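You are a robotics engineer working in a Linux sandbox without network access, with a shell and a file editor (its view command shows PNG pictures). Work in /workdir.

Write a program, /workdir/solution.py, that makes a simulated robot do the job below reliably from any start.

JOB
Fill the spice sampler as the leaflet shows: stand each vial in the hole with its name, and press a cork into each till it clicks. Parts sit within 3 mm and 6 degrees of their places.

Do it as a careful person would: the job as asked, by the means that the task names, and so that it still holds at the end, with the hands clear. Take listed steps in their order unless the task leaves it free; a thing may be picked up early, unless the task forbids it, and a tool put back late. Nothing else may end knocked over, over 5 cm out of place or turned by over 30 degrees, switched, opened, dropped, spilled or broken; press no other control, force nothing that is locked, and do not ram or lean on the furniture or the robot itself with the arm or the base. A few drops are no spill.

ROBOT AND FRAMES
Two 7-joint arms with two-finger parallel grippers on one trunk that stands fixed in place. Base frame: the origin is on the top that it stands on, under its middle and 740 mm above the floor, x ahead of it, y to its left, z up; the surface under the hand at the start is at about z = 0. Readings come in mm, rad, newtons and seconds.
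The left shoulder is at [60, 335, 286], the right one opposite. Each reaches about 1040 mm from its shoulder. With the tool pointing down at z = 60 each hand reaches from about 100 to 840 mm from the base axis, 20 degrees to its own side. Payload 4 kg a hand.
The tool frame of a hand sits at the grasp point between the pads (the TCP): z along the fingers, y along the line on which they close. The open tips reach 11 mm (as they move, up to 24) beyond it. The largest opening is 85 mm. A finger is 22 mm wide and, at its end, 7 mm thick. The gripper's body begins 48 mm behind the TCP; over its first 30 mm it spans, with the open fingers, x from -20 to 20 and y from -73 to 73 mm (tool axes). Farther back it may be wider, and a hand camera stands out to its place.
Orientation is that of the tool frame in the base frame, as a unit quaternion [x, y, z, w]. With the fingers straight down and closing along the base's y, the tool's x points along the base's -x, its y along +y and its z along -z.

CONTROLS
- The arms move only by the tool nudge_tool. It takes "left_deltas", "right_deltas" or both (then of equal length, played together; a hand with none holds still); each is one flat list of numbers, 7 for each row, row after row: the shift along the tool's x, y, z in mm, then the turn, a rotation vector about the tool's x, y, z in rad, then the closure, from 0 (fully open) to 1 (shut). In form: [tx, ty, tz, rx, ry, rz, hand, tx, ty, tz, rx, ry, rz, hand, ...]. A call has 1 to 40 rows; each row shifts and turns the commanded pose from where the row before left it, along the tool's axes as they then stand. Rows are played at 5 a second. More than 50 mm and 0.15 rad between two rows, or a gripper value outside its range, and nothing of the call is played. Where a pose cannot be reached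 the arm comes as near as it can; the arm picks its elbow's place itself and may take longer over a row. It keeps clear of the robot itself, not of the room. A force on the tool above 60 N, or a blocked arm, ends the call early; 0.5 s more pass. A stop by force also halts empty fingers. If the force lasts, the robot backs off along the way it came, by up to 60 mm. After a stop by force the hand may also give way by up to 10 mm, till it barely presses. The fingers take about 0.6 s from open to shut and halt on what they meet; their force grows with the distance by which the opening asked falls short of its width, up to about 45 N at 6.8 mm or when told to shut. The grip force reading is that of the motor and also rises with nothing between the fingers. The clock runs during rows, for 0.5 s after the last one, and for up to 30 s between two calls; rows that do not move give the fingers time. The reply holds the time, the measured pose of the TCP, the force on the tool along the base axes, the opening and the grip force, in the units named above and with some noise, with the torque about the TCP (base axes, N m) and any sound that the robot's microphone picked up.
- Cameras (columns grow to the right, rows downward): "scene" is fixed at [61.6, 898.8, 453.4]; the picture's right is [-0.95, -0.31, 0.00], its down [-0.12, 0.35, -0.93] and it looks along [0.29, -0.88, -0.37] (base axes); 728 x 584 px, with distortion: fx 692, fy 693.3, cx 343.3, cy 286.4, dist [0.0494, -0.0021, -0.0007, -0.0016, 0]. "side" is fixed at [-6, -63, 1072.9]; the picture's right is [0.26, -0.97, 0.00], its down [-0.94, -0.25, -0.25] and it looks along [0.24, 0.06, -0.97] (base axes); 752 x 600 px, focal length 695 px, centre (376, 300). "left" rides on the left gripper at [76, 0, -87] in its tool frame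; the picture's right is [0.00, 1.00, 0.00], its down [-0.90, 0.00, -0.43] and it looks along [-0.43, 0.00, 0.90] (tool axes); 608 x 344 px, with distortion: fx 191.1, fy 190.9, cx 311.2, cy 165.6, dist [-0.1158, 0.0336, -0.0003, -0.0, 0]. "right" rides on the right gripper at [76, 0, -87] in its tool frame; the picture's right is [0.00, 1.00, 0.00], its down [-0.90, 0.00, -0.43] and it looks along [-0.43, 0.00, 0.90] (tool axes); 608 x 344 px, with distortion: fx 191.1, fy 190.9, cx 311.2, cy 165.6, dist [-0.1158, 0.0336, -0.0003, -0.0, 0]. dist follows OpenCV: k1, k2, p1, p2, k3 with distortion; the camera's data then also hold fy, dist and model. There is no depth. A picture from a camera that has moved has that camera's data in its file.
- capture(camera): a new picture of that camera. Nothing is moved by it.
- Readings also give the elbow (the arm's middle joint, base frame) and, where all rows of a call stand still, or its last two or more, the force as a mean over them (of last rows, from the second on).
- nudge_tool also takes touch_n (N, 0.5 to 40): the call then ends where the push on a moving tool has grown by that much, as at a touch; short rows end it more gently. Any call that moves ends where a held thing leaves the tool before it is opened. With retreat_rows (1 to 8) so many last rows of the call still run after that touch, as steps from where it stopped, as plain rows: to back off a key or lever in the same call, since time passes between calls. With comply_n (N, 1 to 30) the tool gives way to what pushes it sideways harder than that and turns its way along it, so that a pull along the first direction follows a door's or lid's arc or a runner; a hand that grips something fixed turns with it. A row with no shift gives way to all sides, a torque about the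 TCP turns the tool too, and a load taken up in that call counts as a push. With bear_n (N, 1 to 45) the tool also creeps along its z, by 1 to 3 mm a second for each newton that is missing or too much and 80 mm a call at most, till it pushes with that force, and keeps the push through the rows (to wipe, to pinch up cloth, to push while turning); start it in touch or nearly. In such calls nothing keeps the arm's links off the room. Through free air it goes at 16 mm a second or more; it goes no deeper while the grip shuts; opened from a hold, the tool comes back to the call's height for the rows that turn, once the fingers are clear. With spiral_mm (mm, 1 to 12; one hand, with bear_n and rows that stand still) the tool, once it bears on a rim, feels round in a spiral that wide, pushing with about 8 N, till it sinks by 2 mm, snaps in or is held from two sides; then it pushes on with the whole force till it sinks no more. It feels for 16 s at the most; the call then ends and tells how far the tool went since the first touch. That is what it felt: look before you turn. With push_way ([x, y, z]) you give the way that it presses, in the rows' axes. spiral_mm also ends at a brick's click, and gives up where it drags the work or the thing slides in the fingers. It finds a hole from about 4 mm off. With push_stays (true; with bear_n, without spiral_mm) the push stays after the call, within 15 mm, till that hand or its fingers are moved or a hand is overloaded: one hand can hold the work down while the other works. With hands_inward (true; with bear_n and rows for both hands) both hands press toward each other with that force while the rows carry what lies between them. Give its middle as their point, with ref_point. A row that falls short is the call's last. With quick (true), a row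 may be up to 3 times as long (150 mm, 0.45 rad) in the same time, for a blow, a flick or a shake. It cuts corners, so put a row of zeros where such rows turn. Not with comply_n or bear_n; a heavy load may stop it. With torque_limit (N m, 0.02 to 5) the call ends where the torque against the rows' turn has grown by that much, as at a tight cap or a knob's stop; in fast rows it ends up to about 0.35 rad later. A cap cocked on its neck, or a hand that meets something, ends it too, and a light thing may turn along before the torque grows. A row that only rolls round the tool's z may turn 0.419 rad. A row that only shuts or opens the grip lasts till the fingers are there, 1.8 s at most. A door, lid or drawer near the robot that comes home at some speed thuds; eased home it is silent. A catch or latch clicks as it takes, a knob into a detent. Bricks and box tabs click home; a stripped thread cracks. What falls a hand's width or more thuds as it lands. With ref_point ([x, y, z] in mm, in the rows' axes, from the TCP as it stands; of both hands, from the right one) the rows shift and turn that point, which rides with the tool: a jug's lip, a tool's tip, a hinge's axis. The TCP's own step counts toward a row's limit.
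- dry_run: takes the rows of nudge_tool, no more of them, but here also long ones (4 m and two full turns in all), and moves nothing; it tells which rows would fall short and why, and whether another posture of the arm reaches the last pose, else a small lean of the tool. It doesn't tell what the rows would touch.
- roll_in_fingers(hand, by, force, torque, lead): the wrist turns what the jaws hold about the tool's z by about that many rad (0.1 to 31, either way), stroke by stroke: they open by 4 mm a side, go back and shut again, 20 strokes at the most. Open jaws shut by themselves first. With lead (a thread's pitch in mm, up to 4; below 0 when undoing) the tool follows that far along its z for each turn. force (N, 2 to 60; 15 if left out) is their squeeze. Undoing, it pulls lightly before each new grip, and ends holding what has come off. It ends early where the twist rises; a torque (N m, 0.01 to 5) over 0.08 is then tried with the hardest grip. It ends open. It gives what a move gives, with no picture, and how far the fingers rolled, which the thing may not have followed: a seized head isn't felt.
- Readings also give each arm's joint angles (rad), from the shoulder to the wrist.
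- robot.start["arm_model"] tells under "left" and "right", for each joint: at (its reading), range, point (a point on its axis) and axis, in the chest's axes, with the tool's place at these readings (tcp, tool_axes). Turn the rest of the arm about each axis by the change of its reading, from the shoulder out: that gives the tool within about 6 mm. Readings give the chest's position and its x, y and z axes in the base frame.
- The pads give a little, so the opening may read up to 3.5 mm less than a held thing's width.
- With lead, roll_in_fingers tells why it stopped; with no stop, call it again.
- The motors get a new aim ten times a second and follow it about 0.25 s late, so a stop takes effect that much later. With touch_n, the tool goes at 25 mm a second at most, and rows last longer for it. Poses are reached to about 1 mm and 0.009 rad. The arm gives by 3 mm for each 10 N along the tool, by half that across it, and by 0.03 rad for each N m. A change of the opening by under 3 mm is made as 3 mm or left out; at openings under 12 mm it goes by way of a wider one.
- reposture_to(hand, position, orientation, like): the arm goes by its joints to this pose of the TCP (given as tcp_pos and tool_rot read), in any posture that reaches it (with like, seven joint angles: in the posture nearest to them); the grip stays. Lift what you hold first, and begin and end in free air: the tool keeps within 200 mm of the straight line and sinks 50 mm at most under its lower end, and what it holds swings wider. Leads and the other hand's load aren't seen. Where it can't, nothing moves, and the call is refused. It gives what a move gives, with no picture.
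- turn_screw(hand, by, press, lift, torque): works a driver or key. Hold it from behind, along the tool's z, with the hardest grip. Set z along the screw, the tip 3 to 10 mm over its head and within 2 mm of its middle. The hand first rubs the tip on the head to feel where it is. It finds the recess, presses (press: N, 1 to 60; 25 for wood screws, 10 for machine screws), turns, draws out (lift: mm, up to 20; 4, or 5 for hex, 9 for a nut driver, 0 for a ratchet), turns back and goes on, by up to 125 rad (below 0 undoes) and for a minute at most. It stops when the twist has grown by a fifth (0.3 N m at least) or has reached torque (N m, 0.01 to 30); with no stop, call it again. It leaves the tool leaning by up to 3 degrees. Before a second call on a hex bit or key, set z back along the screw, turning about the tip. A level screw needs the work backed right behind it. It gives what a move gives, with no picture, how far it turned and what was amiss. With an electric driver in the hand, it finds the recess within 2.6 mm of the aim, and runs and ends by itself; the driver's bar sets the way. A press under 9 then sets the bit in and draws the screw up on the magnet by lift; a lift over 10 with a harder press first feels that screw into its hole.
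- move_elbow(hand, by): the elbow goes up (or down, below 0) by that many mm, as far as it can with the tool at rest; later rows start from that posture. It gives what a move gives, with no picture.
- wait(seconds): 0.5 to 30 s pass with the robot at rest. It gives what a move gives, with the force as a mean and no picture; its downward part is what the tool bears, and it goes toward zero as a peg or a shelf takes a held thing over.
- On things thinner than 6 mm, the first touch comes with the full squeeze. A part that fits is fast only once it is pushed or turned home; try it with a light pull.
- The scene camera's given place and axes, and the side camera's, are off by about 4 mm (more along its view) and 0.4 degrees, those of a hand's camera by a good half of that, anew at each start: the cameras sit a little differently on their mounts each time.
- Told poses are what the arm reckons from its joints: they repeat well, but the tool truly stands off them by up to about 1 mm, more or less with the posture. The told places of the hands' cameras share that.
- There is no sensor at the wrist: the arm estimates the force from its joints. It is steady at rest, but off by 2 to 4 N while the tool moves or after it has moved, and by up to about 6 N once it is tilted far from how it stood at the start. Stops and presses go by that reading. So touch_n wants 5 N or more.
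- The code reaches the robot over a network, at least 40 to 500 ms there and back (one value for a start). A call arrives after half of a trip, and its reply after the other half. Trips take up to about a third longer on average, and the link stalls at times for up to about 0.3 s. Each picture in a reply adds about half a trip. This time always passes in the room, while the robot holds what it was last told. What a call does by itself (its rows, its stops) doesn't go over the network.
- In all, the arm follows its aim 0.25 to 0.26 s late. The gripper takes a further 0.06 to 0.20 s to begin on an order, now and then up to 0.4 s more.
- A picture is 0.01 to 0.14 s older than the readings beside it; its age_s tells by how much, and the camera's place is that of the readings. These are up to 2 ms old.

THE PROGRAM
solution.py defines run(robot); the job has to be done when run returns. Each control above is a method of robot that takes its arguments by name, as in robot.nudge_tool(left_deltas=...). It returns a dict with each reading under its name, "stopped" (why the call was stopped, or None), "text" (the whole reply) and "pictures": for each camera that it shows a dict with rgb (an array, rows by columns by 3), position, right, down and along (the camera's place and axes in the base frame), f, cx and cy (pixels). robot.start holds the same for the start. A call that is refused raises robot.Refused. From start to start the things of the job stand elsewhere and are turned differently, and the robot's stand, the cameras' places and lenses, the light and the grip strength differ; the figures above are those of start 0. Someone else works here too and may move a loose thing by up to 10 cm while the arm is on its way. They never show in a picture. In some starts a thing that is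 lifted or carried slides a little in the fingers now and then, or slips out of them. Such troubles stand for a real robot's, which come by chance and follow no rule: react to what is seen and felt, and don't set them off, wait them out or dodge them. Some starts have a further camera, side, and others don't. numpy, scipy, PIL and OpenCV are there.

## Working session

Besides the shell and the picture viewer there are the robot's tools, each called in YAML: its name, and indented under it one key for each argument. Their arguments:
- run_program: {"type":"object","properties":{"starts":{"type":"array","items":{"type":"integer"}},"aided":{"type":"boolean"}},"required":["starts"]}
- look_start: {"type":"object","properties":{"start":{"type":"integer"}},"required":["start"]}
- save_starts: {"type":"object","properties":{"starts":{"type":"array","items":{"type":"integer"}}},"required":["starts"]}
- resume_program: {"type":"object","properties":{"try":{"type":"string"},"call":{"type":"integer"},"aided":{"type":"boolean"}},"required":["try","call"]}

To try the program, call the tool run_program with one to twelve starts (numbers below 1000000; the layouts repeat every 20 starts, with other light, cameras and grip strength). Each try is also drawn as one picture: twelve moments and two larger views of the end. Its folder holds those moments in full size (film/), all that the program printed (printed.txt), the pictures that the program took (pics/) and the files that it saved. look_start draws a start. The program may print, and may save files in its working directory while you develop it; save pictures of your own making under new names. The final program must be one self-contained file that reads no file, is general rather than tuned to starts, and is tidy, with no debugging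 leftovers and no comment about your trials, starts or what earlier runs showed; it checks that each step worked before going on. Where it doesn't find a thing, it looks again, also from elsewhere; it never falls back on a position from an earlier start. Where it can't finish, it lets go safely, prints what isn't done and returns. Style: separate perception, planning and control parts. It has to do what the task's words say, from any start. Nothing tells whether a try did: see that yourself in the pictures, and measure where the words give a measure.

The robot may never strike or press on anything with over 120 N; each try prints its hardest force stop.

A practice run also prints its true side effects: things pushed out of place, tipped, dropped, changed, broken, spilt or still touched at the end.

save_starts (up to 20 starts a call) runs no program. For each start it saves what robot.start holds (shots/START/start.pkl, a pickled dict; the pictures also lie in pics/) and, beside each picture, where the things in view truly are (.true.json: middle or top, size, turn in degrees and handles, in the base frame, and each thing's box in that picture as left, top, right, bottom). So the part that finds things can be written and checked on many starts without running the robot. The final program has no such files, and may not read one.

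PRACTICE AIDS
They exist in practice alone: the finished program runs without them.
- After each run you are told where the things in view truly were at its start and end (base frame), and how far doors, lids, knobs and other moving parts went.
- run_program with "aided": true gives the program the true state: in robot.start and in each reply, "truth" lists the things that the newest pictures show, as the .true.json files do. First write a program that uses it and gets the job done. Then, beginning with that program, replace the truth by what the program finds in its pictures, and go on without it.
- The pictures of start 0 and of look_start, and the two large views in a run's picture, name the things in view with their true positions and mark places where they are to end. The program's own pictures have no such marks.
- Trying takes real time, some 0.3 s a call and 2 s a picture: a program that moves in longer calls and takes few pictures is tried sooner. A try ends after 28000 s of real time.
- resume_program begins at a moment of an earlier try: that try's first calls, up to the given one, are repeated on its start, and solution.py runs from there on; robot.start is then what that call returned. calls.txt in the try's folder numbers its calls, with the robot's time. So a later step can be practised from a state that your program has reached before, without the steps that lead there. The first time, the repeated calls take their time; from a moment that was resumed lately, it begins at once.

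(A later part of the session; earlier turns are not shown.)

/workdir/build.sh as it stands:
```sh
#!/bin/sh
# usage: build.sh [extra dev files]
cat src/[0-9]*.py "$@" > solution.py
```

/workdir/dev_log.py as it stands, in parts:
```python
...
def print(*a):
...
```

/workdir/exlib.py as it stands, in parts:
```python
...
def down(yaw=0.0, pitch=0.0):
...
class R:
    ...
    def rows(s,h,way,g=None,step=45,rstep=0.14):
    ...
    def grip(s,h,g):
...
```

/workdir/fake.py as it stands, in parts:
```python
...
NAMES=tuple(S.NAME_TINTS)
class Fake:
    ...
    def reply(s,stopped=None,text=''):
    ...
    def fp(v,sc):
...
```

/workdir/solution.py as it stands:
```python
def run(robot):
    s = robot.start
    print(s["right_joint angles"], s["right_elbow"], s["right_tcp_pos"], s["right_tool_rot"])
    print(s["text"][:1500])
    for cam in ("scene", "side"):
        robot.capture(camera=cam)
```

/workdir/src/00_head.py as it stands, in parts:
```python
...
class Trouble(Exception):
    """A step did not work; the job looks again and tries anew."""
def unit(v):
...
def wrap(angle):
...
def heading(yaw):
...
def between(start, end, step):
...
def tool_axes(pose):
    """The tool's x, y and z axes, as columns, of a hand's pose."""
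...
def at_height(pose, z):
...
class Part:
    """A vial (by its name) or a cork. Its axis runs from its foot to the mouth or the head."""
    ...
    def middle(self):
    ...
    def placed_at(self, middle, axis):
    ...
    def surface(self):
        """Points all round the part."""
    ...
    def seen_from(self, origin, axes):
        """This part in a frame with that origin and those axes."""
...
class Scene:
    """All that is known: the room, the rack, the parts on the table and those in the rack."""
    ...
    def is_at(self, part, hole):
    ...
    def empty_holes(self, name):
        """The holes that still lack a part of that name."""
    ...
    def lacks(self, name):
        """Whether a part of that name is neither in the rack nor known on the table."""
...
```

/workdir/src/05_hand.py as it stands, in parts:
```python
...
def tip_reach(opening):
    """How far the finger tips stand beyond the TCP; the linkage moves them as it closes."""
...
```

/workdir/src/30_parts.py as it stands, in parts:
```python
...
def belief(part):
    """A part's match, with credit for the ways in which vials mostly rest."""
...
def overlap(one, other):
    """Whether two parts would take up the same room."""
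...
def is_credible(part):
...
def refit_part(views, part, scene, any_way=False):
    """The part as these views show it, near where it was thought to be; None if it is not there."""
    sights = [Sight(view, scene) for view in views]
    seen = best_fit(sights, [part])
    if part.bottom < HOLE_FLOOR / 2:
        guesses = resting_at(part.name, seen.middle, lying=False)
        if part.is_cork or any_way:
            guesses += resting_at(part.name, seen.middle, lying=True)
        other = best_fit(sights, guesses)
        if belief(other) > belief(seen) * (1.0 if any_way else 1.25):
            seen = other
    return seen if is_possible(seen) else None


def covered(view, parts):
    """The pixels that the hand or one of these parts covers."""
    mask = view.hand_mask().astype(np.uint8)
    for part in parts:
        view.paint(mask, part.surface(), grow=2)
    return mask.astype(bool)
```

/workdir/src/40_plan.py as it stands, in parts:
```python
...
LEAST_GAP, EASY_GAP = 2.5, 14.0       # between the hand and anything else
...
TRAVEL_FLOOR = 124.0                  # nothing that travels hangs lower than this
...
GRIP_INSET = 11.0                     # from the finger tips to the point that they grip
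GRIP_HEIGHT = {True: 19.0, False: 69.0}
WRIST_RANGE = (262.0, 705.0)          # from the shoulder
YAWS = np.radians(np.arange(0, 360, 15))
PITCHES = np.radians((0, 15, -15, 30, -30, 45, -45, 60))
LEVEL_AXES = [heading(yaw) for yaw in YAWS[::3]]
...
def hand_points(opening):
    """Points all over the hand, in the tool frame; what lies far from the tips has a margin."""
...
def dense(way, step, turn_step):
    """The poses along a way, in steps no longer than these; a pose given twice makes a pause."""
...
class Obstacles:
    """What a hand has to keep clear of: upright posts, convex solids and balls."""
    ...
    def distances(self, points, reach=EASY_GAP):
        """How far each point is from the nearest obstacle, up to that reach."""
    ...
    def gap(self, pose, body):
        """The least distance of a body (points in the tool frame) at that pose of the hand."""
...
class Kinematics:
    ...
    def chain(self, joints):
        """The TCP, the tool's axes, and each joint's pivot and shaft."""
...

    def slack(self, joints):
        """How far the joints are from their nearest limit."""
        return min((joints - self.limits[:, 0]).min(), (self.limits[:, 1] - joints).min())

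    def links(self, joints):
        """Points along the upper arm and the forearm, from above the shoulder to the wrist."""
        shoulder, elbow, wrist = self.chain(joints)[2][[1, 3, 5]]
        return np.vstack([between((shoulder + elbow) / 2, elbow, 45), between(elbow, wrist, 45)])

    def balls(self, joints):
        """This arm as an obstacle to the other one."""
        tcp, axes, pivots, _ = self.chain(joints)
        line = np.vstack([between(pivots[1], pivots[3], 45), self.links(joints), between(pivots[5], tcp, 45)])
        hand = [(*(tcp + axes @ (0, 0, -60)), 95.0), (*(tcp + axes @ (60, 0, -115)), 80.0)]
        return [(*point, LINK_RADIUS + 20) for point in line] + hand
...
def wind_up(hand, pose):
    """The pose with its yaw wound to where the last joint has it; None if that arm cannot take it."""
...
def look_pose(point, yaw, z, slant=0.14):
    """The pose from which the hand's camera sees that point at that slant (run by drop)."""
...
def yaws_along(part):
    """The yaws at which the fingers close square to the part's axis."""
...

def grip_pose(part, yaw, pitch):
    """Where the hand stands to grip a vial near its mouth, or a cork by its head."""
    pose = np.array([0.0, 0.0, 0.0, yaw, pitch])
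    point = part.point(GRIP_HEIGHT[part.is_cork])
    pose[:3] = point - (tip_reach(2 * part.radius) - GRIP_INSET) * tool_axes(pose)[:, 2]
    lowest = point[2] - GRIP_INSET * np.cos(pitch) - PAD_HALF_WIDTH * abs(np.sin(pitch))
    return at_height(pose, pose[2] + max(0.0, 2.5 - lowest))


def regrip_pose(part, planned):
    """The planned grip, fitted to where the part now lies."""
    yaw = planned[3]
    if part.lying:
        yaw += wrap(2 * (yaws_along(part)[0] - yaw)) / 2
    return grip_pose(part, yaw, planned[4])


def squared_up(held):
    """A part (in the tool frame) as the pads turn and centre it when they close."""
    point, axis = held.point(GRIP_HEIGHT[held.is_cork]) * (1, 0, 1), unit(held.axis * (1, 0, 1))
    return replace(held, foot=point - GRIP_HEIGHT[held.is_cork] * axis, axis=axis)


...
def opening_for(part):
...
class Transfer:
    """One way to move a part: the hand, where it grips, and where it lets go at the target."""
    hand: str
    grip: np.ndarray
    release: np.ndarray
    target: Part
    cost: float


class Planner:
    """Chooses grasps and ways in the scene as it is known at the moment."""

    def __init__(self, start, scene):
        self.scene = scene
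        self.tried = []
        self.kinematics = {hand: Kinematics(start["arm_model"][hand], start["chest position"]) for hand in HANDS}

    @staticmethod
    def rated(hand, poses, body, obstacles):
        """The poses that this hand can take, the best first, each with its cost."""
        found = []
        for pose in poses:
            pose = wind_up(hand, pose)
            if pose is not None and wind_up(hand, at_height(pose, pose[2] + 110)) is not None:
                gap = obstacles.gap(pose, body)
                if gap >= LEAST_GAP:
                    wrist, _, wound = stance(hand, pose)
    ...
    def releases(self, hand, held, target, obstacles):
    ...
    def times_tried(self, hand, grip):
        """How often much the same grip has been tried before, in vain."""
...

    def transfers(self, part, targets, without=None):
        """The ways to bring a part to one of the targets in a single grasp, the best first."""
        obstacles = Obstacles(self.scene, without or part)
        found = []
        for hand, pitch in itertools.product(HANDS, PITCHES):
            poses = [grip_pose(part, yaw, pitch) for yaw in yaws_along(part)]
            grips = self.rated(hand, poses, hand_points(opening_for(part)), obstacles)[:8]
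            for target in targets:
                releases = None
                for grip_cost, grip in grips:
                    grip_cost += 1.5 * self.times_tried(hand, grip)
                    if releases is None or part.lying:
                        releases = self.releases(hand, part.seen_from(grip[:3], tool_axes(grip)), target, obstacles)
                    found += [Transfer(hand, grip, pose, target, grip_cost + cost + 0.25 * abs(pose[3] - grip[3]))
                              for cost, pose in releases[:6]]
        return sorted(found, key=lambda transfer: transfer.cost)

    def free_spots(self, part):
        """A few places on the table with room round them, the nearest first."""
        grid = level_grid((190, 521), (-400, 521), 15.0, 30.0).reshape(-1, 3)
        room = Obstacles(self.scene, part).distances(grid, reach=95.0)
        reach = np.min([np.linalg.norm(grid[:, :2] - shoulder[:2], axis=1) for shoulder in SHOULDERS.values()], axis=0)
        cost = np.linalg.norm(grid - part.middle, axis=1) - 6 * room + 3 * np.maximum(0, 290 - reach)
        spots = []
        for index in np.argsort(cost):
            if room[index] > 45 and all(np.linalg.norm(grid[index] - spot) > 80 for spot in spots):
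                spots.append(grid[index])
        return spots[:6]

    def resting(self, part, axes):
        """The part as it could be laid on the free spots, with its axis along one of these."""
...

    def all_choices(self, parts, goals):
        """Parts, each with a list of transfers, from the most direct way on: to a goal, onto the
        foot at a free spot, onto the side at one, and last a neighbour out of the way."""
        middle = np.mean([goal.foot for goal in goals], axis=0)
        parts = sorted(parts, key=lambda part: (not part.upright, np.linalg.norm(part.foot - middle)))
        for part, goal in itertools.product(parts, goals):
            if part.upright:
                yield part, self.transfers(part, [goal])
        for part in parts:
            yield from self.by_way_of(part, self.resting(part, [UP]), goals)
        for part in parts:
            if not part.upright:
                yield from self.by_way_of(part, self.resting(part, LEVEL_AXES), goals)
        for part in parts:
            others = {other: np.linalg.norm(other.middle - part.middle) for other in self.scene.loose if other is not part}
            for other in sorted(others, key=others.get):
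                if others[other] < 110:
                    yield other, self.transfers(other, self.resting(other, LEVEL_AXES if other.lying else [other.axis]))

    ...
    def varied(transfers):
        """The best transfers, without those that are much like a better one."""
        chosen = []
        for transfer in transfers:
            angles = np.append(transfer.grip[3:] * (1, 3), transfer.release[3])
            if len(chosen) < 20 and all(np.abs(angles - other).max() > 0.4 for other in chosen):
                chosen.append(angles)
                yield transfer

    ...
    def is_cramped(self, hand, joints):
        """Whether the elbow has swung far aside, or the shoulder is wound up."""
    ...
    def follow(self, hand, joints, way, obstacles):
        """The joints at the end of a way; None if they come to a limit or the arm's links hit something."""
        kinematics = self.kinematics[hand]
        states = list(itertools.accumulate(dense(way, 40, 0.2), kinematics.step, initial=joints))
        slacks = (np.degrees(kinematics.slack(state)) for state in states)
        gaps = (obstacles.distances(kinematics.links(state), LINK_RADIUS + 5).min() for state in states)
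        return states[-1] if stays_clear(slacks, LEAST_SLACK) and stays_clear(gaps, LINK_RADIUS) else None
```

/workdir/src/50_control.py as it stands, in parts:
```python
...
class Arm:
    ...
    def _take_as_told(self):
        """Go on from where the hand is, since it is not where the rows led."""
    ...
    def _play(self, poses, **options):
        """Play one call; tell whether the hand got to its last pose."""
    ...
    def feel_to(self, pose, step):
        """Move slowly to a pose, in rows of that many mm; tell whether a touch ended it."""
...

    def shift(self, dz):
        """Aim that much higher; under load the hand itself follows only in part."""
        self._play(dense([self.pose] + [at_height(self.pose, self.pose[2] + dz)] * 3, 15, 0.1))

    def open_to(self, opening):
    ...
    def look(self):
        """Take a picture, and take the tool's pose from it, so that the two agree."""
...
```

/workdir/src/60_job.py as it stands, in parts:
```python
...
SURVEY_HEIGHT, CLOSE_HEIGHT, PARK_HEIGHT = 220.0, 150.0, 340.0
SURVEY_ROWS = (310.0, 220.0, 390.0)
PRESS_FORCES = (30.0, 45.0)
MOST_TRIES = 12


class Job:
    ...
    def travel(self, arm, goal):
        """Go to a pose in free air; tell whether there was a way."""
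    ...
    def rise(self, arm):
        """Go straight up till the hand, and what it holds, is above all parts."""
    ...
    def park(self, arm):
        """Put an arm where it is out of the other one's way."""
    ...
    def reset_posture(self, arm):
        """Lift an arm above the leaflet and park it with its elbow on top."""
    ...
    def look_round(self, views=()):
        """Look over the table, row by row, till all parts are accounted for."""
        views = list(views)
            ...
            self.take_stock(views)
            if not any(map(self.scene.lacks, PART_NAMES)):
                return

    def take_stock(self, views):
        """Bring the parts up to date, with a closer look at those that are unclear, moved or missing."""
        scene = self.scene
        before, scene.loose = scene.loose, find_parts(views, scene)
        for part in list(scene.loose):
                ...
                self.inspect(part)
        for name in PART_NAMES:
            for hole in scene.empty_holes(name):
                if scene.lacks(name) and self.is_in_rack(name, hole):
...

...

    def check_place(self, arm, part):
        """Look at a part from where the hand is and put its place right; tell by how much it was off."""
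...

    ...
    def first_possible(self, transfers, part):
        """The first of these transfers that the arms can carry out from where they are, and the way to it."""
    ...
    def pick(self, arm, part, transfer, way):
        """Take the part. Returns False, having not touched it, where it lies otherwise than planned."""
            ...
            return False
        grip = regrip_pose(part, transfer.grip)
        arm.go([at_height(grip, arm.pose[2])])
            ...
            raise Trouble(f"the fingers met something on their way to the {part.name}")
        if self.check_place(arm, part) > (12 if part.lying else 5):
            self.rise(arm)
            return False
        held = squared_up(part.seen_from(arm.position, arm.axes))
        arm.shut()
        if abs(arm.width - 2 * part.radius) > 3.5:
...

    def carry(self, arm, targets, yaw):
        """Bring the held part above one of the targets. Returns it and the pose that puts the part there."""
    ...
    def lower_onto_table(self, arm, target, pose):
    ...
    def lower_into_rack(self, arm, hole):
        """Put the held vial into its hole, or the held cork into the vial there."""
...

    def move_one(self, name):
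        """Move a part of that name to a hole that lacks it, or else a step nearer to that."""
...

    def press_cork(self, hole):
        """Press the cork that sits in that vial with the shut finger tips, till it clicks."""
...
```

```bash
cd /workdir && cp -r src src_w4 && python3 - <<'E'
import re
def sub(path, old, new):
    s = open(path).read()
    assert s.count(old) == 1, (path, old, s.count(old))
    open(path, "w").write(s.replace(old, new))

P = "src/40_plan.py"
sub(P, '''GRIP_HEIGHT = {True: 19.0, False: 69.0}
''', '''GRIP_HEIGHTS = {True: (19.0,), False: (69.0, 44.0, 18.0)}    # on a cork, on a vial; the best first
''')
sub(P, '''    def slack(self, joints):
        """How far the joints are from their nearest limit."""
        return min((joints - self.limits[:, 0]).min(), (self.limits[:, 1] - joints).min())

    def links(self, joints):
        """Points along the upper arm and the forearm, from above the shoulder to the wrist."""
        shoulder, elbow, wrist = self.chain(joints)[2][[1, 3, 5]]
        return np.vstack([between((shoulder + elbow) / 2, elbow, 45), between(elbow, wrist, 45)])

    def balls(self, joints):
        """This arm as an obstacle to the other one."""
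        tcp, axes, pivots, _ = self.chain(joints)
        line = np.vstack([between(pivots[1], pivots[3], 45), self.links(joints), between(pivots[5], tcp, 45)])
''', '''    def slacks(self, joints):
        """How far each joint is from its nearer limit."""
        return np.minimum(joints - self.limits[:, 0], self.limits[:, 1] - joints)

    def links(self, joints):
        """Points where the upper arm and the forearm may be. The arm picks its elbow's place
        itself, and swings it aside as another joint nears its limit."""
        shoulder, elbow, wrist = self.chain(joints)[2][[1, 3, 5]]
        swing = 25 + 200 * max(0.0, 0.5 - np.delete(self.slacks(joints), 3).min())
        aside = swing * unit(np.cross(elbow - shoulder, wrist - elbow))
        return np.vstack([between(end, bend, 45) for bend in (elbow - aside, elbow + aside)
                          for end in ((shoulder + bend) / 2, wrist)])

    def balls(self, joints):
        """This arm as an obstacle to the other one."""
        tcp, axes, pivots, _ = self.chain(joints)
        bends = [*pivots[[1, 3, 5]], tcp]
        line = np.vstack([between(start, end, 45) for start, end in zip(bends, bends[1:])])
''')
sub(P, "np.degrees(kinematics.slack(state))", "np.degrees(kinematics.slacks(state).min())")
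sub(P, '''def grip_pose(part, yaw, pitch):
    """Where the hand stands to grip a vial near its mouth, or a cork by its head."""
    pose = np.array([0.0, 0.0, 0.0, yaw, pitch])
    point = part.point(GRIP_HEIGHT[part.is_cork])
''', '''def grip_heights(part):
    """A cork is gripped by its head and a vial near its mouth; a lying one also farther down."""
    return GRIP_HEIGHTS[part.is_cork][:None if part.lying else 1]


def grip_pose(part, height, yaw, pitch):
    """Where the hand stands to grip a part so far from its foot."""
    pose = np.array([0.0, 0.0, 0.0, yaw, pitch])
    point = part.point(height)
''')
sub(P, '''def regrip_pose(part, planned):
    """The planned grip, fitted to where the part now lies."""
    yaw = planned[3]
    if part.lying:
        yaw += wrap(2 * (yaws_along(part)[0] - yaw)) / 2
    return grip_pose(part, yaw, planned[4])


def squared_up(held):
    """A part (in the tool frame) as the pads turn and centre it when they close."""
    point, axis = held.point(GRIP_HEIGHT[held.is_cork]) * (1, 0, 1), unit(held.axis * (1, 0, 1))
    return replace(held, foot=point - GRIP_HEIGHT[held.is_cork] * axis, axis=axis)
''', '''def regrip_pose(part, transfer):
    """The planned grip, fitted to where the part now lies."""
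    yaw, pitch = transfer.grip[3:]
    if part.lying:
        yaw += wrap(2 * (yaws_along(part)[0] - yaw)) / 2
    return grip_pose(part, transfer.height, yaw, pitch)


def squared_up(held, height):
    """A part (in the tool frame) as the pads turn and centre it when they close on it at that height."""
    point, axis = held.point(height) * (1, 0, 1), unit(held.axis * (1, 0, 1))
    return replace(held, foot=point - height * axis, axis=axis)
''')
sub(P, '''    hand: str
    grip: np.ndarray
''', '''    hand: str
    height: float
    grip: np.ndarray
''')
sub(P, '''        for hand, pitch in itertools.product(HANDS, PITCHES):
            poses = [grip_pose(part, yaw, pitch) for yaw in yaws_along(part)]
''', '''        for hand, pitch, (rank, height) in itertools.product(HANDS, PITCHES, enumerate(grip_heights(part))):
            poses = [grip_pose(part, height, yaw, pitch) for yaw in yaws_along(part)]
''')
sub(P, '''                    grip_cost += 1.5 * self.times_tried(hand, grip)
''', '''                    grip_cost += 0.5 * rank + 1.5 * self.times_tried(hand, grip)
''')
sub(P, '''                    found += [Transfer(hand, grip, pose, target, grip_cost + cost + 0.25 * abs(pose[3] - grip[3]))
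                              for cost, pose in releases[:6]]
''', '''                    for cost, pose in releases[:6]:
                        cost += grip_cost + 0.25 * abs(pose[3] - grip[3])
                        found.append(Transfer(hand, height, grip, pose, target, cost))
''')
sub(P, '''        cost = np.linalg.norm(grid - part.middle, axis=1) - 6 * room + 3 * np.maximum(0, 290 - reach)
''', '''        cramped = np.maximum(0, 290 - reach) + np.maximum(0, self.scene.room.right_wall + 330 - grid[:, 1])
        cost = np.linalg.norm(grid - part.middle, axis=1) - 6 * room + 3 * cramped
''')
sub(P, '''    def all_choices(self, parts, goals):
        """Parts, each with a list of transfers, from the most direct way on: to a goal, onto the
        foot at a free spot, onto the side at one, and last a neighbour out of the way."""
''', '''    def choices(self, parts, goals):
        """Parts, each with a list of transfers, from the most direct way on: to a goal,
        onto the foot at a free spot, and onto the side at one."""
''')
sub(P, '''        for part in parts:
            others = {other: np.linalg.norm(other.middle - part.middle) for other in self.scene.loose if other is not part}
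            for other in sorted(others, key=others.get):
                if others[other] < 110:
                    yield other, self.transfers(other, self.resting(other, LEVEL_AXES if other.lying else [other.axis]))
''', '''
    def clearings(self, parts):
        """The neighbours of these parts, each with the transfers that take it out of the way."""
        for part in parts:
            apart = {other: np.linalg.norm(other.middle - part.middle) for other in self.scene.loose}
            for other in sorted(apart, key=apart.get):
                if other is not part and apart[other] < 110:
                    axes = LEVEL_AXES if other.lying else [other.axis]
                    yield other, self.transfers(other, self.resting(other, axes))

    def drags(self, part):
        """Ways to roll or slide a lying part into more room with the shut finger tips, the best first:
        the hand, its pose as it touches the part's top, and its stroke."""
        obstacles, body = Obstacles(self.scene, part), hand_points(0)
        spine = between(part.foot, part.point(part.length), 10)
        top = part.middle + (part.radius + tip_reach(0)) * UP
        found = []
        for yaw in yaws_along(part)[0] + np.arange(4) * np.pi / 2:
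            way = heading(yaw)
            before, after = (obstacles.distances(spine + shift * way, reach=50.0) for shift in (0, 18))
            if after.mean() < before.mean() + 2 or after.min() < before.min() - 1:
                continue
            # A rolling part falls behind the tips, so they begin as far back on it as there is room.
            for hand, back, facing in itertools.product(HANDS, (7.0, 3.0, -1.0), (yaw, yaw + np.pi)):
                stroke = 2 * (back + PAD_HALF_WIDTH - 2) * way
                for cost, pose in self.rated(hand, [np.array([*(top - back * way), facing, 0.0])], body, obstacles):
                    if obstacles.gap(pose + np.append(stroke, (0, 0)), body) >= LEAST_GAP:
                        found.append((cost - back / 4 - after.mean(), hand, pose, stroke))
        return [entry[1:] for entry in sorted(found, key=lambda entry: entry[0])]
''')
sub(P, '''            angles = np.append(transfer.grip[3:] * (1, 3), transfer.release[3])
            if len(chosen) < 20 and all(np.abs(angles - other).max() > 0.4 for other in chosen):
                chosen.append(angles)
''', '''            traits = np.append(transfer.grip[3:] * (1, 3), (transfer.release[3], transfer.height))
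            if len(chosen) < 20 and all(np.abs(traits - other).max() > 0.4 for other in chosen):
                chosen.append(traits)
''')

sub("src/30_parts.py", '''        if belief(other) > belief(seen) * (1.0 if any_way else 1.25):
''', '''        if is_credible(other) and belief(other) > belief(seen) * (1.0 if any_way else 1.25):
''')

C = "src/50_control.py"
sub(C, '''    def shift(self, dz):
''', '''    def drag(self, stroke, force):
        """Make a level stroke, bearing down with that force."""
        end = self.pose + np.append(stroke, (0, 0))
        self._play(dense([self.pose, self.pose, end, end, end], 2, 0.1), bear_n=force)
        self._take_as_told()

    def shift(self, dz):
''')

J = "src/60_job.py"
sub(J, '''PRESS_FORCES = (30.0, 45.0)
MOST_TRIES = 12
''', '''PRESS_FORCES, DRAG_FORCE = (30.0, 45.0), 7.0
MOST_TRIES = 16
''')
sub(J, '''            if not any(map(self.scene.lacks, PART_NAMES)):
                return
''', '''            if not any(map(self.scene.lacks, PART_NAMES)):
                return
        for name in PART_NAMES:
            for hole in self.scene.empty_holes(name):
                if self.scene.lacks(name) and self.is_in_rack(name, hole):
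                    self.scene.placed.append(self.scene.goal(name, hole))
''')
s = open(J).read()
a = s.index("        for name in PART_NAMES:\n            for hole in scene.empty_holes(name):")
b = s.index("    def check_place")
s = s[:a] + '''
    def close_views(self, part):
        """Up to three views of a part's place, from near by and from different sides."""
        views = []
        for arm in sorted(self.arms.values(), key=lambda arm: np.linalg.norm(SHOULDERS[arm.hand] - part.middle)):
            for yaw in SIDE[arm.hand] * np.array([1.0, 2.4, 3.8, 5.2, 1.7, 3.1, 4.5]):
                poses = [look_pose(part.middle, yaw, z, slant=0.45) for z in (CLOSE_HEIGHT, SURVEY_HEIGHT)]
                if len(views) < 3 and any(wind_up(arm.hand, pose) is not None for pose in poses):
                    self.park(self.other(arm))
                    if any(self.travel(arm, pose) for pose in poses):
                        views.append(arm.look())
        return views

    def inspect(self, part):
        """See how a loose part lies; forget it if it is not there."""
        views = self.close_views(part)
        seen = refit_part(views, part, self.scene, any_way=True) if views else part
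        self.scene.loose.remove(part)
        if seen and is_credible(seen) and not any(overlap(seen, other) for other in self.scene.loose):
            self.scene.loose.append(seen)

    def is_in_rack(self, name, hole):
        goal = self.scene.goal(name, hole)
        seen = refit_part(self.close_views(goal), goal, self.scene)
        return seen is not None and self.scene.is_at(seen, hole)

''' + s[b:]
open(J, "w").write(s)
sub(J, "grip = regrip_pose(part, transfer.grip)", "grip = regrip_pose(part, transfer)")
sub(J, '''        if self.check_place(arm, part) > (12 if part.lying else 5):
            self.rise(arm)
            return False
        held = squared_up(part.seen_from(arm.position, arm.axes))
''', '''        if part.upright and self.check_place(arm, part) > 5:
            self.rise(arm)
            return False
        held = squared_up(part.seen_from(arm.position, arm.axes), transfer.height)
''')
s = open(J).read()
a = s.index("    def move_one")
b = s.index("    def press_cork")
s = s[:a] + '''    def transfer_first(self, choices, holes):
        """Carry out the first of these choices that the arms can; tell whether there was one."""
        for part, transfers in choices:
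            found = self.first_possible(transfers, part)
            if found:
                transfer, way = found
                arm = self.arms[transfer.hand]
                self.planner.tried.append(transfer)
                if self.pick(arm, part, transfer, way):
                    target, pose = self.carry(arm, [transfer.target], transfer.release[3])
                    if target in holes:
                        self.lower_into_rack(arm, holes[target])
                    else:
                        self.lower_onto_table(arm, target, pose)
                        self.inspect(target)
                return True
        return False

    def drag_clear(self, part):
        """Draw a lying part away from what hems it in; tell whether there was a way to."""
        for hand, pose, stroke in self.planner.drags(part) if part.lying else []:
            arm = self.arms[hand]
            self.park(self.other(arm))
            arm.open_to(0.0)
            if self.travel(arm, at_height(pose, TRAVEL_FLOOR + tip_reach(0))):
                if arm.feel_to(at_height(pose, pose[2] + 12), 5):
                    raise Trouble(f"the fingers met something on their way to the {part.name}")
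                if not arm.feel_to(at_height(pose, pose[2] - 6), 2):
                    raise Trouble(f"the {part.name} is not where it was")
                arm.drag(stroke, DRAG_FORCE)
                arm.feel_to(at_height(arm.pose, arm.pose[2] + 8), 1)
                self.rise(arm)
                part.foot = part.foot + stroke / 2
                self.inspect(part)
                return True
        return False

    def move_one(self, name):
        """Move a part of that name to a hole that lacks it, or else a step nearer to that."""
        for arm in self.arms.values():
            if self.planner.is_cramped(arm.hand, arm.joints):
                self.reset_posture(arm)
        holes = {self.scene.goal(name, hole): hole for hole in self.scene.empty_holes(name)}
        parts = [part for part in self.scene.loose if part.name == name]
        if not (self.transfer_first(self.planner.choices(parts, list(holes)), holes)
                or any(map(self.drag_clear, parts))
                or self.transfer_first(self.planner.clearings(parts), holes)):
            for arm in self.arms.values():
                self.reset_posture(arm)
            raise Trouble(f"there is no way to take the {name}" if parts else f"the {name} is not to be seen")

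''' + s[b:]
open(J, "w").write(s)
E
sh build.sh && python3 -c "import solution" && cat fake.py | head -150
```

```text
"""Kinematic stand-in for the robot, to test planning and job logic offline."""
import solution as S, numpy as np, pickle, sys, time
from scipy.spatial.transform import Rotation as Rot
from t_plan import truth, parts, leaflet
np.set_printoptions(precision=2,suppress=True,linewidth=170)
RACK={0:(335,60),1:(285,110),2:(335,10),3:(335,-40),4:(335,-90),5:(285,-90),6:(285,60),7:(335,-40),8:(235,10),9:(335,-40),10:(335,-40),11:(335,60),12:(335,-90),13:(285,60),14:(235,-40),15:(235,-90),16:(235,-40),17:(335,-40),18:(285,10),19:(285,60)}
NAMES=tuple(S.NAME_TINTS)
class Fake:
    class Refused(Exception): pass
    def __init__(s,n,slip,seed):
        s.start=pickle.load(open(f'shots/{n}/start.pkl','rb')); T=truth(n)
        s.parts=parts(T); s.rack=S.Rack(*RACK[n],0.,NAMES); wall=s.rack.y-555; back=s.rack.x+410
        s.room=S.Room(wall,back,wall+1215,leaflet(T),(((back-110,wall,0),(back,wall+232,145)),))
        s.k={h:S.Kinematics(s.start['arm_model'][h],s.start['chest position']) for h in S.HANDS}
        s.q={h:np.array(s.start[h+'_joint angles']) for h in S.HANDS}
        s.p={h:np.array(s.start[h+'_tcp_pos']) for h in S.HANDS}; s.R={h:Rot.from_quat(s.start[h+'_tool_rot']).as_matrix() for h in S.HANDS}
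        s.w={h:85. for h in S.HANDS}; s.held={h:None for h in S.HANDS}; s.t=0; s.slip=slip; s.rng=np.random.default_rng(seed); s.picks=0; s.resets=0; s.log=[]; s.drops=0
    def reply(s,stopped=None,text=''):
        d={'stopped':stopped,'text':text}
        for h in S.HANDS: d.update({h+'_tcp_pos':s.p[h],h+'_tool_rot':Rot.from_matrix(s.R[h]).as_quat(),h+'_width':s.w[h],h+'_joint angles':s.q[h]})
        return d
    def dry_run(s,**k): return {'text':'ok'}
    def track(s,h):
        k=s.k[h]; q=s.q[h]
        for _ in range(3):
            tcp,ax,P,A=k.chain(q); J=np.vstack([np.cross(A,tcp-P).T/1000,A.T]); e=np.append((s.p[h]-tcp)/1000,S.rotvec(s.R[h]@ax.T))
            q=q+J.T@np.linalg.solve(J@J.T+1e-5*np.eye(6),e)
        s.q[h]=q
    def reposture_to(s,hand,position,like,orientation):
        s.resets+=1; s.q[hand]=np.array(like); s.p[hand]=np.array(position); s.R[hand]=Rot.from_quat(orientation).as_matrix(); return s.reply()
    def drop(s,h):
        p=s.held[h].moved(s.p[h],s.R[h]); s.held[h]=None; s.w[h]=0; s.drops+=1
        sc=S.Scene(s.room,s.rack,s.parts,[]); ob=S.Obstacles(sc)
        while True:
            c=p.middle+s.rng.normal(0,60,3); kind=s.rng.choice(3,p=[.3,.4,.3] if p.is_cork else [.15,.85,0])
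            ax=[S.UP,S.heading(s.rng.uniform(0,7)),-S.UP][kind]
            q=S.Part(p.name,c-ax*p.length/2,ax).on_table()
            if ob.distances(S.part_points(q)).min()>1 and c[0]>0: break
        s.parts.append(q); s.log.append(f'DROP {q.name} {q.middle} {q.axis}')
    def nudge_tool(s,touch_n=None,bear_n=None,**k):
        h='left' if 'left_deltas' in k else 'right'; rows=np.reshape(k[h+'_deltas'],(-1,7)); assert len(rows)<=40
        s.t+=.5
        if bear_n: return s.reply(text='heard: snap')
        for r in rows:
            assert np.linalg.norm(r[:3])<=50 and np.linalg.norm(r[3:6])<=.15,r
            s.t+=.2
            s.p[h]=s.p[h]+s.R[h]@r[:3]; s.R[h]=s.R[h]@Rot.from_rotvec(r[3:6]).as_matrix(); s.track(h)
            if r[6]==1 and s.w[h]>35:
                g=s.p[h]+s.R[h][:,2]*13; s.w[h]=0
                for p in s.parts:
                    if np.linalg.norm(p.point(S.GRIP_HEIGHT[p.is_cork])-g)<14:
                        s.parts.remove(p); s.held[h]=p.seen_from(s.p[h],s.R[h]); s.w[h]=2*p.radius; s.picks+=1
                        s.log.append(f'{h[0]} {p.name[:4]} {np.degrees(np.arctan2(s.R[h][2,0],-s.R[h][2,2])):.0f}'); break
            elif r[6]<1:
                s.w[h]=85*(1-r[6])
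                if s.held[h]:
                    p=s.held[h].moved(s.p[h],s.R[h]); s.held[h]=None
                    if p.bottom<4: p=p.on_table(); s.log.append('(table)')
                    s.parts.append(p)
            if s.held[h]:
                p=s.held[h].moved(s.p[h],s.R[h])
                if p.bottom>100 and not touch_n and s.rng.random()<s.slip/15: s.drop(h); return s.reply('left')
                inr=abs(p.foot[0]-s.rack.x)<3 and abs(p.foot[1]-s.rack.y)<150
                if touch_n and p.bottom<((84.5 if p.is_cork else 8.5) if inr else 0.5): return s.reply('touch')
            elif touch_n and s.w[h]==0 and s.p[h][2]<134: return s.reply('touch')
        return s.reply()
def play(n,slip=0,seed=0):
    f=Fake(n,slip,seed)
    S.Arm.look=lambda a:type('V',(),{'corrected':lambda v,c:v})()
    S.find_rack=lambda v:f.rack; S.find_room=lambda v,r:f.room; S.calibrate=lambda v,r,c:(r,c,1); S.read_labels=lambda v,r:NAMES
    def fp(v,sc):
        sc.loose=[S.replace(p) for p in f.parts if p.bottom<4]; sc.placed=[S.replace(p) for p in f.parts if p.bottom>=4]
    S.find_parts=fp; S.refit_part=lambda v,p,sc:p; S.refit_held=lambda v,h,*a:h; S.refit_rack=lambda v,r,m:r; S.covered=lambda *a:None
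    t=time.time(); S.run(f)
    print(n,'placed',sum(p.bottom>4 for p in f.parts),'picks',f.picks,'drops',f.drops,'resets',f.resets,'sim %.0f cpu %.0f'%(f.t,time.time()-t),'|',', '.join(f.log),f.q['left'],f.q['right'],flush=True)
if __name__=='__main__':
    for n in sys.argv[3:]: play(int(n),float(sys.argv[1]),int(sys.argv[2])+int(n))
```

```bash
cd /workdir && python3 - <<'E'
s=open('fake.py').read()
s=s.replace("wall=s.rack.y-555","wall=s.rack.y-605")
s=s.replace("""            if ob.distances(S.part_points(q)).min()>1 and c[0]>0: break
""","""            ok=lambda q: ob.distances(np.vstack([q.surface()])).min()>0.3 and q.middle[0]>40
            if ok(q):
                if q.lying:
                    if s.rng.random()<.4: 
                        q2=q.placed_at(q.middle,S.heading(s.rng.choice([-1,1])*np.pi/2+s.rng.normal(0,.03)))
                        q=q2 if ok(q2) else q
                    d=np.cross(S.UP,q.axis)*s.rng.choice([-1,1])
                    for _ in range(int(s.rng.uniform(0,150))):
                        q2=S.replace(q,foot=q.foot+d)
                        if not ok(q2): break
                        q=q2
                break
""")
s=s.replace("""        if bear_n: return s.reply(text='heard: snap')
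""","""        if bear_n:
            d=s.R[h]@rows[:,:3].sum(0)
            if np.linalg.norm(d)>5:
                p=min(s.parts,key=lambda p:np.linalg.norm(p.middle-s.p[h])); p.foot=p.foot+d/2; s.p[h]=s.p[h]+d; s.log.append('DRAG'); return s.reply()
            return s.reply(text='heard: snap')
""")
s=s.replace("if np.linalg.norm(p.point(S.GRIP_HEIGHT[p.is_cork])-g)<14:","if min(np.linalg.norm(p.point(hh)-g) for hh in S.GRIP_HEIGHTS[p.is_cork])<14:")
s=s.replace("elif touch_n and s.w[h]==0 and s.p[h][2]<134: return s.reply('touch')","elif touch_n and s.w[h]==0 and r[2]>0 and s.p[h][2]<(134 if abs(s.p[h][0]-s.rack.x)<5 and abs(s.p[h][1]-s.rack.y)<150 else 55): return s.reply('touch')")
a=s.index("    def fp(v,sc):"); b=s.index("    t=time.time()")
s=s[:a]+"""    S.find_parts=lambda v,sc:[S.replace(p) for p in f.parts if p.bottom<4]
    def rp(v,p,sc,any_way=False):
        c=[q for q in f.parts if q.name==p.name and np.linalg.norm(q.middle-p.middle)<25]
        return S.replace(c[0]) if c and v else None
    S.refit_part=rp; S.refit_rack=lambda v,r,m:r; S.covered=lambda *a:None
"""+s[b:]
s=s.replace("""'|',', '.join(f.log),f.q['left'],f.q['right'],flush=True)""","""'drags',f.log.count('DRAG'),'' if sum(p.bottom>4 for p in f.parts)==14 else '| '+', '.join(f.log[-8:]),flush=True)""")
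s=s.replace("S.run(f)","S.print=lambda *a:None if str(a[0]).startswith(('Looking again: the part slip','The sampler')) else print('   ',*a); S.run(f)")
open('fake.py','w').write(s)
E
sed -n 1,30p t_plan.py; export OMP_NUM_THREADS=1; (timeout 550 python3 fake.py 0 0 0 1 2 3 4 5 6 7 8 9 > a.txt 2>&1 &) ; timeout 550 python3 fake.py 0 0 10 11 12 13 14 15 16 17 18 19 > b.txt 2>&1; sleep 5; cat a.txt b.txt | cut -c1-250
```

```text
import solution as S, numpy as np, json, glob, pickle, time, sys
np.set_printoptions(precision=2,suppress=True,linewidth=170)
def truth(s):
    T={}
    for f in glob.glob(f'shots/{s%20}/pics/*.true.json'):
        for t in json.load(open(f))['things']: T[(t['name'],tuple(t['centre']))]=t
    return list(T.values())
def parts(T):
    return [S.Part('cork' if 'cork' in t['name'] else t['name'][:-5],np.array([*t['centre'][:2],0.]),S.UP) for t in T if 'vial' in t['name']]
def leaflet(T):
    t=[t for t in T if t['name']=='leaflet'][0]; yaw=np.radians(t['yaw']+90)
    return S.Leaflet(*(np.array(t['centre'])-96.5*S.heading(yaw))[:2],yaw)
if __name__=='__main__':
  for s in range(20):
    st=pickle.load(open(f'shots/{s}/start.pkl','rb'))
    vs=[S.View(p) for k,p in st['pictures'].items()]
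    for v in vs[:]: 
        if v.size[1]!=344: v.hand_mask=lambda v=v:v.blank().astype(bool)
    r=S.find_rack(vs); print(s,r and np.round([r.x,r.y,r.yaw],2))
0 placed 14 picks 14 drops 0 resets 2 sim 404 cpu 4 drags 0 
1 placed 14 picks 14 drops 0 resets 3 sim 419 cpu 3 drags 0 
2 placed 14 picks 14 drops 0 resets 2 sim 407 cpu 4 drags 0 
3 placed 14 picks 14 drops 0 resets 2 sim 406 cpu 4 drags 0 
4 placed 14 picks 14 drops 0 resets 2 sim 416 cpu 5 drags 0 
5 placed 14 picks 14 drops 0 resets 3 sim 424 cpu 4 drags 0 
6 placed 14 picks 14 drops 0 resets 2 sim 409 cpu 4 drags 0 
7 placed 14 picks 14 drops 0 resets 2 sim 415 cpu 4 drags 0 
8 placed 14 picks 14 drops 0 resets 2 sim 431 cpu 4 drags 0 
9 placed 14 picks 14 drops 0 resets 2 sim 431 cpu 4 drags 0 
10 placed 14 picks 14 drops 0 resets 2 sim 412 cpu 4 drags 0 
11 placed 14 picks 14 drops 0 resets 2 sim 419 cpu 5 drags 0 
12 placed 14 picks 14 drops 0 resets 2 sim 409 cpu 4 drags 0 
13 placed 14 picks 14 drops 0 resets 2 sim 410 cpu 4 drags 0 
14 placed 14 picks 14 drops 0 resets 2 sim 426 cpu 4 drags 0 
15 placed 14 picks 14 drops 0 resets 2 sim 446 cpu 6 drags 0 
16 placed 14 picks 14 drops 0 resets 2 sim 424 cpu 5 drags 0 
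17 placed 14 picks 14 drops 0 resets 2 sim 402 cpu 4 drags 0 
18 placed 14 picks 14 drops 0 resets 3 sim 426 cpu 4 drags 0 
19 placed 14 picks 14 drops 0 resets 3 sim 408 cpu 4 drags 0 
```

```bash
cd /workdir && export OMP_NUM_THREADS=1; (timeout 560 python3 fake.py 0.25 0 0 1 2 3 4 5 6 7 8 9 > a.txt 2>&1 &) ; timeout 560 python3 fake.py 0.25 0 10 11 12 13 14 15 16 17 18 19 > b.txt 2>&1; sleep 10; cat a.txt b.txt | uniq -c | cut -c1-250
```

```text
      1     Not finished, since a step failed again and again. Left to do: vials not in their holes: chilli, pea flower; corks not clicked: 7.
      1 0 placed 5 picks 25 drops 8 resets 5 sim 1070 cpu 42 drags 6 | DRAG, DRAG, l chil -0, (table), l chil 45, DROP chilli [432.43 -33.29  15.  ] [-0.64 -0.77  0.  ], l chil 0, (table)
     15     Looking again: there is no way to take the cinnamon.
      1     Not finished, since a step failed again and again. Left to do: vials not in their holes: cinnamon, chilli, pea flower; corks not clicked: 7.
      1 1 placed 4 picks 5 drops 1 resets 32 sim 546 cpu 11 drags 0 | l fenn -15, l card -0, l caca -0, r hibi -30, l cinn -0, DROP cinnamon [140.03   0.99  15.  ] [-0.03 -1.    0.  ]
      1 2 placed 14 picks 21 drops 5 resets 3 sim 701 cpu 9 drags 0 
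      1 3 placed 14 picks 26 drops 7 resets 6 sim 940 cpu 18 drags 0 
     16     Looking again: there is no way to take the cork.
      1     Not finished, since a step failed again and again. Left to do: vials not in their holes: none; corks not clicked: 1.
      1 4 placed 13 picks 14 drops 1 resets 35 sim 907 cpu 19 drags 0 | l cork 0, r cork -0, r cork -0, DROP cork [ 392.43 -109.82   16.  ] [-0.76 -0.65  0.  ], r cork 0, l cork 15, r cork 15, r cork -0
      1 10 placed 14 picks 16 drops 2 resets 3 sim 496 cpu 4 drags 0 
      1 11 placed 14 picks 14 drops 0 resets 2 sim 419 cpu 5 drags 0 
      1 12 placed 14 picks 33 drops 7 resets 5 sim 1234 cpu 31 drags 3 
      1 13 placed 14 picks 24 drops 5 resets 4 sim 808 cpu 13 drags 0 
      1 14 placed 14 picks 26 drops 7 resets 3 sim 962 cpu 9 drags 0 
      1 15 placed 14 picks 14 drops 0 resets 2 sim 446 cpu 6 drags 0 
     15     Looking again: there is no way to take the cork.
      1     Not finished, since a step failed again and again. Left to do: vials not in their holes: none; corks not clicked: 1.
      1 16 placed 13 picks 20 drops 4 resets 34 sim 1162 cpu 26 drags 1 | r cork 0, r cork -15, r cork 60, (table), r cork 45, (table), r cork -0, DRAG
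     14     Looking again: there is no way to take the cacao.
      1     Not finished, since a step failed again and again. Left to do: vials not in their holes: cacao, hibiscus, cinnamon, chilli, pea flower; corks not clicked: 7.
      1 17 placed 2 picks 11 drops 5 resets 32 sim 822 cpu 19 drags 1 | l fenn 0, r card -0, DROP cardamom [469.96 -96.1   44.  ] [0. 0. 1.], r card 0, r caca 0, DROP cacao [102.04   1.56  15.  ] [-0.01 -1.    0.  ], r chil 0, (table)
     13     Looking again: there is no way to take the cacao.
      1     Not finished, since a step failed again and again. Left to do: vials not in their holes: cacao, hibiscus, cinnamon, chilli, pea flower; corks not clicked: 7.
      1 18 placed 2 picks 5 drops 1 resets 40 sim 528 cpu 20 drags 0 | l fenn 0, l card 0, r caca 0, DROP cacao [ 93.77 240.84  15.  ] [-0.44 -0.9   0.  ], l chil -30, (table), r hibi 0, (table)
      1 19 placed 14 picks 20 drops 4 resets 3 sim 670 cpu 10 drags 0 
```

```bash
cd /workdir && python3 - <<'E'
def sub(path, old, new):
    s = open(path).read()
    assert s.count(old) == 1, (path, old, s.count(old))
    open(path, "w").write(s.replace(old, new))
P = "src/40_plan.py"
s = open(P).read()
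a = s.index("    def transfers(self, part"); b = s.index("    def free_spots")
s = s[:a] + '''    def grips(self, part, obstacles):
        """The ways to grip a part, in lists by hand, height and pitch."""
        for hand, pitch, (rank, height) in itertools.product(HANDS, PITCHES, enumerate(grip_heights(part))):
            poses = [grip_pose(part, height, yaw, pitch) for yaw in yaws_along(part)]
            yield hand, height, [(cost + 0.5 * rank + 1.5 * self.times_tried(hand, pose), pose)
                                 for cost, pose in self.rated(hand, poses, hand_points(opening_for(part)), obstacles)]

    def transfers(self, part, targets, without=None):
        """The ways to bring a part to one of the targets in a single grasp, the best first."""
        obstacles = Obstacles(self.scene, without or part)
        found = []
        for (hand, height, grips), target in itertools.product(self.grips(part, obstacles), targets):
            releases = None
            for grip_cost, grip in grips[:8]:
                if releases is None or part.lying:
                    releases = self.releases(hand, part.seen_from(grip[:3], tool_axes(grip)), target, obstacles)
                for cost, pose in releases[:6]:
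                    cost += grip_cost + 0.25 * abs(pose[3] - grip[3])
                    found.append(Transfer(hand, height, grip, pose, target, cost))
        return sorted(found, key=lambda transfer: transfer.cost)

''' + s[b:]
a = s.index("    def drags(self, part"); b = s.index("    @staticmethod\n    def varied")
s = s[:a] + '''    def way_out(self, part, way, obstacles):
        """The cost of drawing a part that way, to where it is well gripped; infinite if it is barred."""
        costs = [np.inf]
        for shift in (15, 30, 50, 75):
            moved = replace(part, foot=part.foot + shift * way)
            if obstacles.distances(moved.surface()).min() < 2:
                break
            costs += [shift / 12 + cost for _, _, grips in self.grips(moved, obstacles) for cost, _ in grips]
        return min(costs)

    def drags(self, part):
        """Ways to roll or slide a lying part into the open with the shut finger tips, the best first:
        the hand, its pose as it touches the part's top, and its stroke."""
        obstacles, body = Obstacles(self.scene, part), hand_points(0)
        top = part.middle + (part.radius + tip_reach(0)) * UP
        yaws = yaws_along(part)[0] + YAWS[::2]
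        found = []
        for way in map(heading, yaws):
            way_cost = self.way_out(part, way, obstacles)
            # A rolling part falls behind the tips, so they begin as far back on it as there is room.
            for hand, back, yaw in itertools.product(HANDS, (5.0, 0.0), yaws) if way_cost < np.inf else []:
                stroke = 2 * (back + 5 + 4 * abs(heading(yaw) @ way)) * way
                for cost, pose in self.rated(hand, [np.array([*(top - back * way), yaw, 0.0])], body, obstacles):
                    if obstacles.gap(pose + np.append(stroke, (0, 0)), body) >= LEAST_GAP:
                        found.append((way_cost + cost / 3 - np.linalg.norm(stroke) / 10, hand, pose, stroke))
        return [entry[1:] for entry in sorted(found, key=lambda entry: entry[0])[:20]]

''' + s[b:]
open(P, "w").write(s)
sub("src/60_job.py", "MOST_TRIES = 16", "MOST_TRIES = 20")
E
sh build.sh; export OMP_NUM_THREADS=1; (timeout 560 python3 fake.py 0.25 0 0 1 4 5 6 7 8 9 > a.txt 2>&1 &) ; timeout 560 python3 fake.py 0.25 0 12 16 17 18 > b.txt 2>&1; sleep 60; cat a.txt b.txt | uniq -c | cut -c1-250
```

```text
      1 0 placed 14 picks 36 drops 11 resets 3 sim 1401 cpu 59 drags 5 
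      1 1 placed 14 picks 17 drops 1 resets 3 sim 563 cpu 9 drags 1 
      1 4 placed 14 picks 17 drops 1 resets 4 sim 572 cpu 11 drags 1 
      1 
     15     Looking again: there is no way to take the cork.
      1     Not finished, since a step failed again and again. Left to do: vials not in their holes: none; corks not clicked: 1.
      1 5 placed 13 picks 24 drops 6 resets 35 sim 1336 cpu 212 drags 0 | r cork 0, r cork 0, DROP cork [342.71 -71.75  12.5 ] [-0. -0. -1.], l cork 0, r cork 0, r cork -45, l cork 15, r cork 0
      1 6 placed 14 picks 19 drops 3 resets 2 sim 595 cpu 8 drags 0 
      1 7 placed 14 picks 19 drops 3 resets 3 sim 635 cpu 17 drags 1 
     14     Looking again: there is no way to take the chilli.
      1     Not finished, since a step failed again and again. Left to do: vials not in their holes: chilli, pea flower; corks not clicked: 7.
      1 8 placed 5 picks 7 drops 1 resets 30 sim 624 cpu 18 drags 0 | l card 0, r caca -0, r hibi 0, r cinn -30, l chil -30, DROP chilli [101.82   3.24  15.  ] [-0.2   0.98  0.  ], l cork -15, (table)
     16     Looking again: there is no way to take the cork.
      1     Not finished, since a step failed again and again. Left to do: vials not in their holes: none; corks not clicked: 1.
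      1 9 placed 13 picks 21 drops 4 resets 36 sim 1087 cpu 22 drags 0 | r cork 0, l cork 0, r cork 0, DROP cork [414.06  40.22  16.  ] [0.2  0.98 0.  ], l cork 0, l cork -15, r cork 0, r cork 0
      1 12 placed 14 picks 34 drops 7 resets 5 sim 1264 cpu 46 drags 3 
      1 16 placed 14 picks 23 drops 4 resets 4 sim 852 cpu 22 drags 2 
     18     Looking again: there is no way to take the cacao.
      1     Not finished, since a step failed again and again. Left to do: vials not in their holes: cacao, hibiscus, cinnamon, chilli, pea flower; corks not clicked: 7.
      1 17 placed 2 picks 11 drops 5 resets 40 sim 936 cpu 44 drags 1 | l fenn 0, r card -0, DROP cardamom [469.96 -96.1   44.  ] [0. 0. 1.], r card 0, r caca 0, DROP cacao [102.04   1.56  15.  ] [-0.01 -1.    0.  ], r chil 0, (table)
     17     Looking again: there is no way to take the cacao.
      1     Not finished, since a step failed again and again. Left to do: vials not in their holes: cacao, hibiscus, cinnamon, chilli, pea flower; corks not clicked: 7.
      1 18 placed 2 picks 5 drops 1 resets 52 sim 637 cpu 47 drags 0 | l fenn 0, l card 0, r caca 0, DROP cacao [ 93.77 240.84  15.  ] [-0.44 -0.9   0.  ], l chil -30, (table), r hibi 0, (table)
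```

```bash
cd /workdir && python3 - <<'E'
def sub(path, old, new):
    s = open(path).read()
    assert s.count(old) == 1, (path, old, s.count(old))
    open(path, "w").write(s.replace(old, new))
P = "src/40_plan.py"
sub(P, "(5.0, 0.0), yaws)", "(5.0, 0.0, -4.0), yaws)")
sub(P, '''        """The neighbours of these parts, each with the transfers that take it out of the way."""''',
 '''        """These parts and their neighbours, each with the transfers that take it to a free spot as it is."""''')
sub(P, "if other is not part and apart[other] < 110:", "if apart[other] < 110:")
E
sh build.sh; cat > t_dbg.py <<'E'
from fake import *
f=Fake(9,0,0); sc=S.Scene(f.room,f.rack,[],[]); print(f.room.leaflet)
sc.placed=[sc.goal(n,i) for i,n in enumerate(NAMES)]+[sc.goal('cork',i) for i in range(6)]
p=S.Part('cork',np.zeros(3),S.UP).placed_at(np.array([414.06,40.22,16]),S.unit(np.array([.2,.98,0]))); sc.loose=[p]
pl=S.Planner(f.start,sc); ob=S.Obstacles(sc,p)
print([(h,len(g)) for h,_,g in pl.grips(p,ob) if g])
print([round(pl.way_out(p,S.heading(y),ob),1) for y in S.yaws_along(p)[0]+S.YAWS[::2]])
print(pl.drags(p)[:3])
E
python3 t_dbg.py
```

```text
Leaflet(x=np.float64(520.735069149927), y=np.float64(3.7314997163080914), yaw=np.float64(-0.06981317007977318))
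[]
[np.float64(4.4), inf, inf, inf, inf, inf, inf, np.float64(4.4), np.float64(2.7), np.float64(2.5), np.float64(2.7), np.float64(3.5)]
[('left', array([409.16,  41.22,  56.22,   2.94,   0.  ]), array([27.43, -5.6 ,  0.  ])), ('left', array([409.16,  41.22,  56.22,   3.46,   0.  ]), array([26.38, -5.38,  0.  ])), ('right', array([409.16,  41.22,  56.22,  -3.34,   0.  ]), array([27.43, -5.6 ,  0.  ]))]
```

```bash
cd /workdir && export OMP_NUM_THREADS=1; (timeout 560 python3 fake.py 0.25 0 9 8 > a.txt 2>&1 &) ; timeout 560 python3 fake.py 0.25 0 5 17 > b.txt 2>&1; sleep 20; cat a.txt b.txt | uniq -c | cut -c1-250
```

```text
      1 9 placed 14 picks 23 drops 4 resets 4 sim 787 cpu 13 drags 1 
      2     Looking again: there is no way to take the chilli.
      1     Looking aga    Looking again: there is no way to take the cork.
     19     Looking again: there is no way to take the cork.
      1     Not finished, since a step failed again and again. Left to do: vials not in their holes: none; corks not clicked: 1.
      1 5 placed 13 picks 24 drops 6 resets 43 sim 1479 cpu 253 drags 0 | r cork 0, r cork 0, DROP cork [342.71 -71.75  12.5 ] [-0. -0. -1.], l cork 0, r cork 0, r cork -45, l cork 15, r cork 0
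      1 6 placed 14 picks 19 drops 3 resets 2 sim 595 cpu 5 drags 0 
      1 5 placed 14 picks 29 drops 8 resets 3 sim 1021 cpu 29 drags 0 
     18     Looking again: there is no way to take the cacao.
      1     Not finished, since a step failed again and again. Left to do: vials not in their holes: cacao, hibiscus, cinnamon, chilli, pea flower; corks not clicked: 7.
      1 17 placed 2 picks 11 drops 5 resets 40 sim 936 cpu 40 drags 1 | l fenn 0, r card -0, DROP cardamom [469.96 -96.1   44.  ] [0. 0. 1.], r card 0, r caca 0, DROP cacao [102.04   1.56  15.  ] [-0.01 -1.    0.  ], r chil 0, (table)
```

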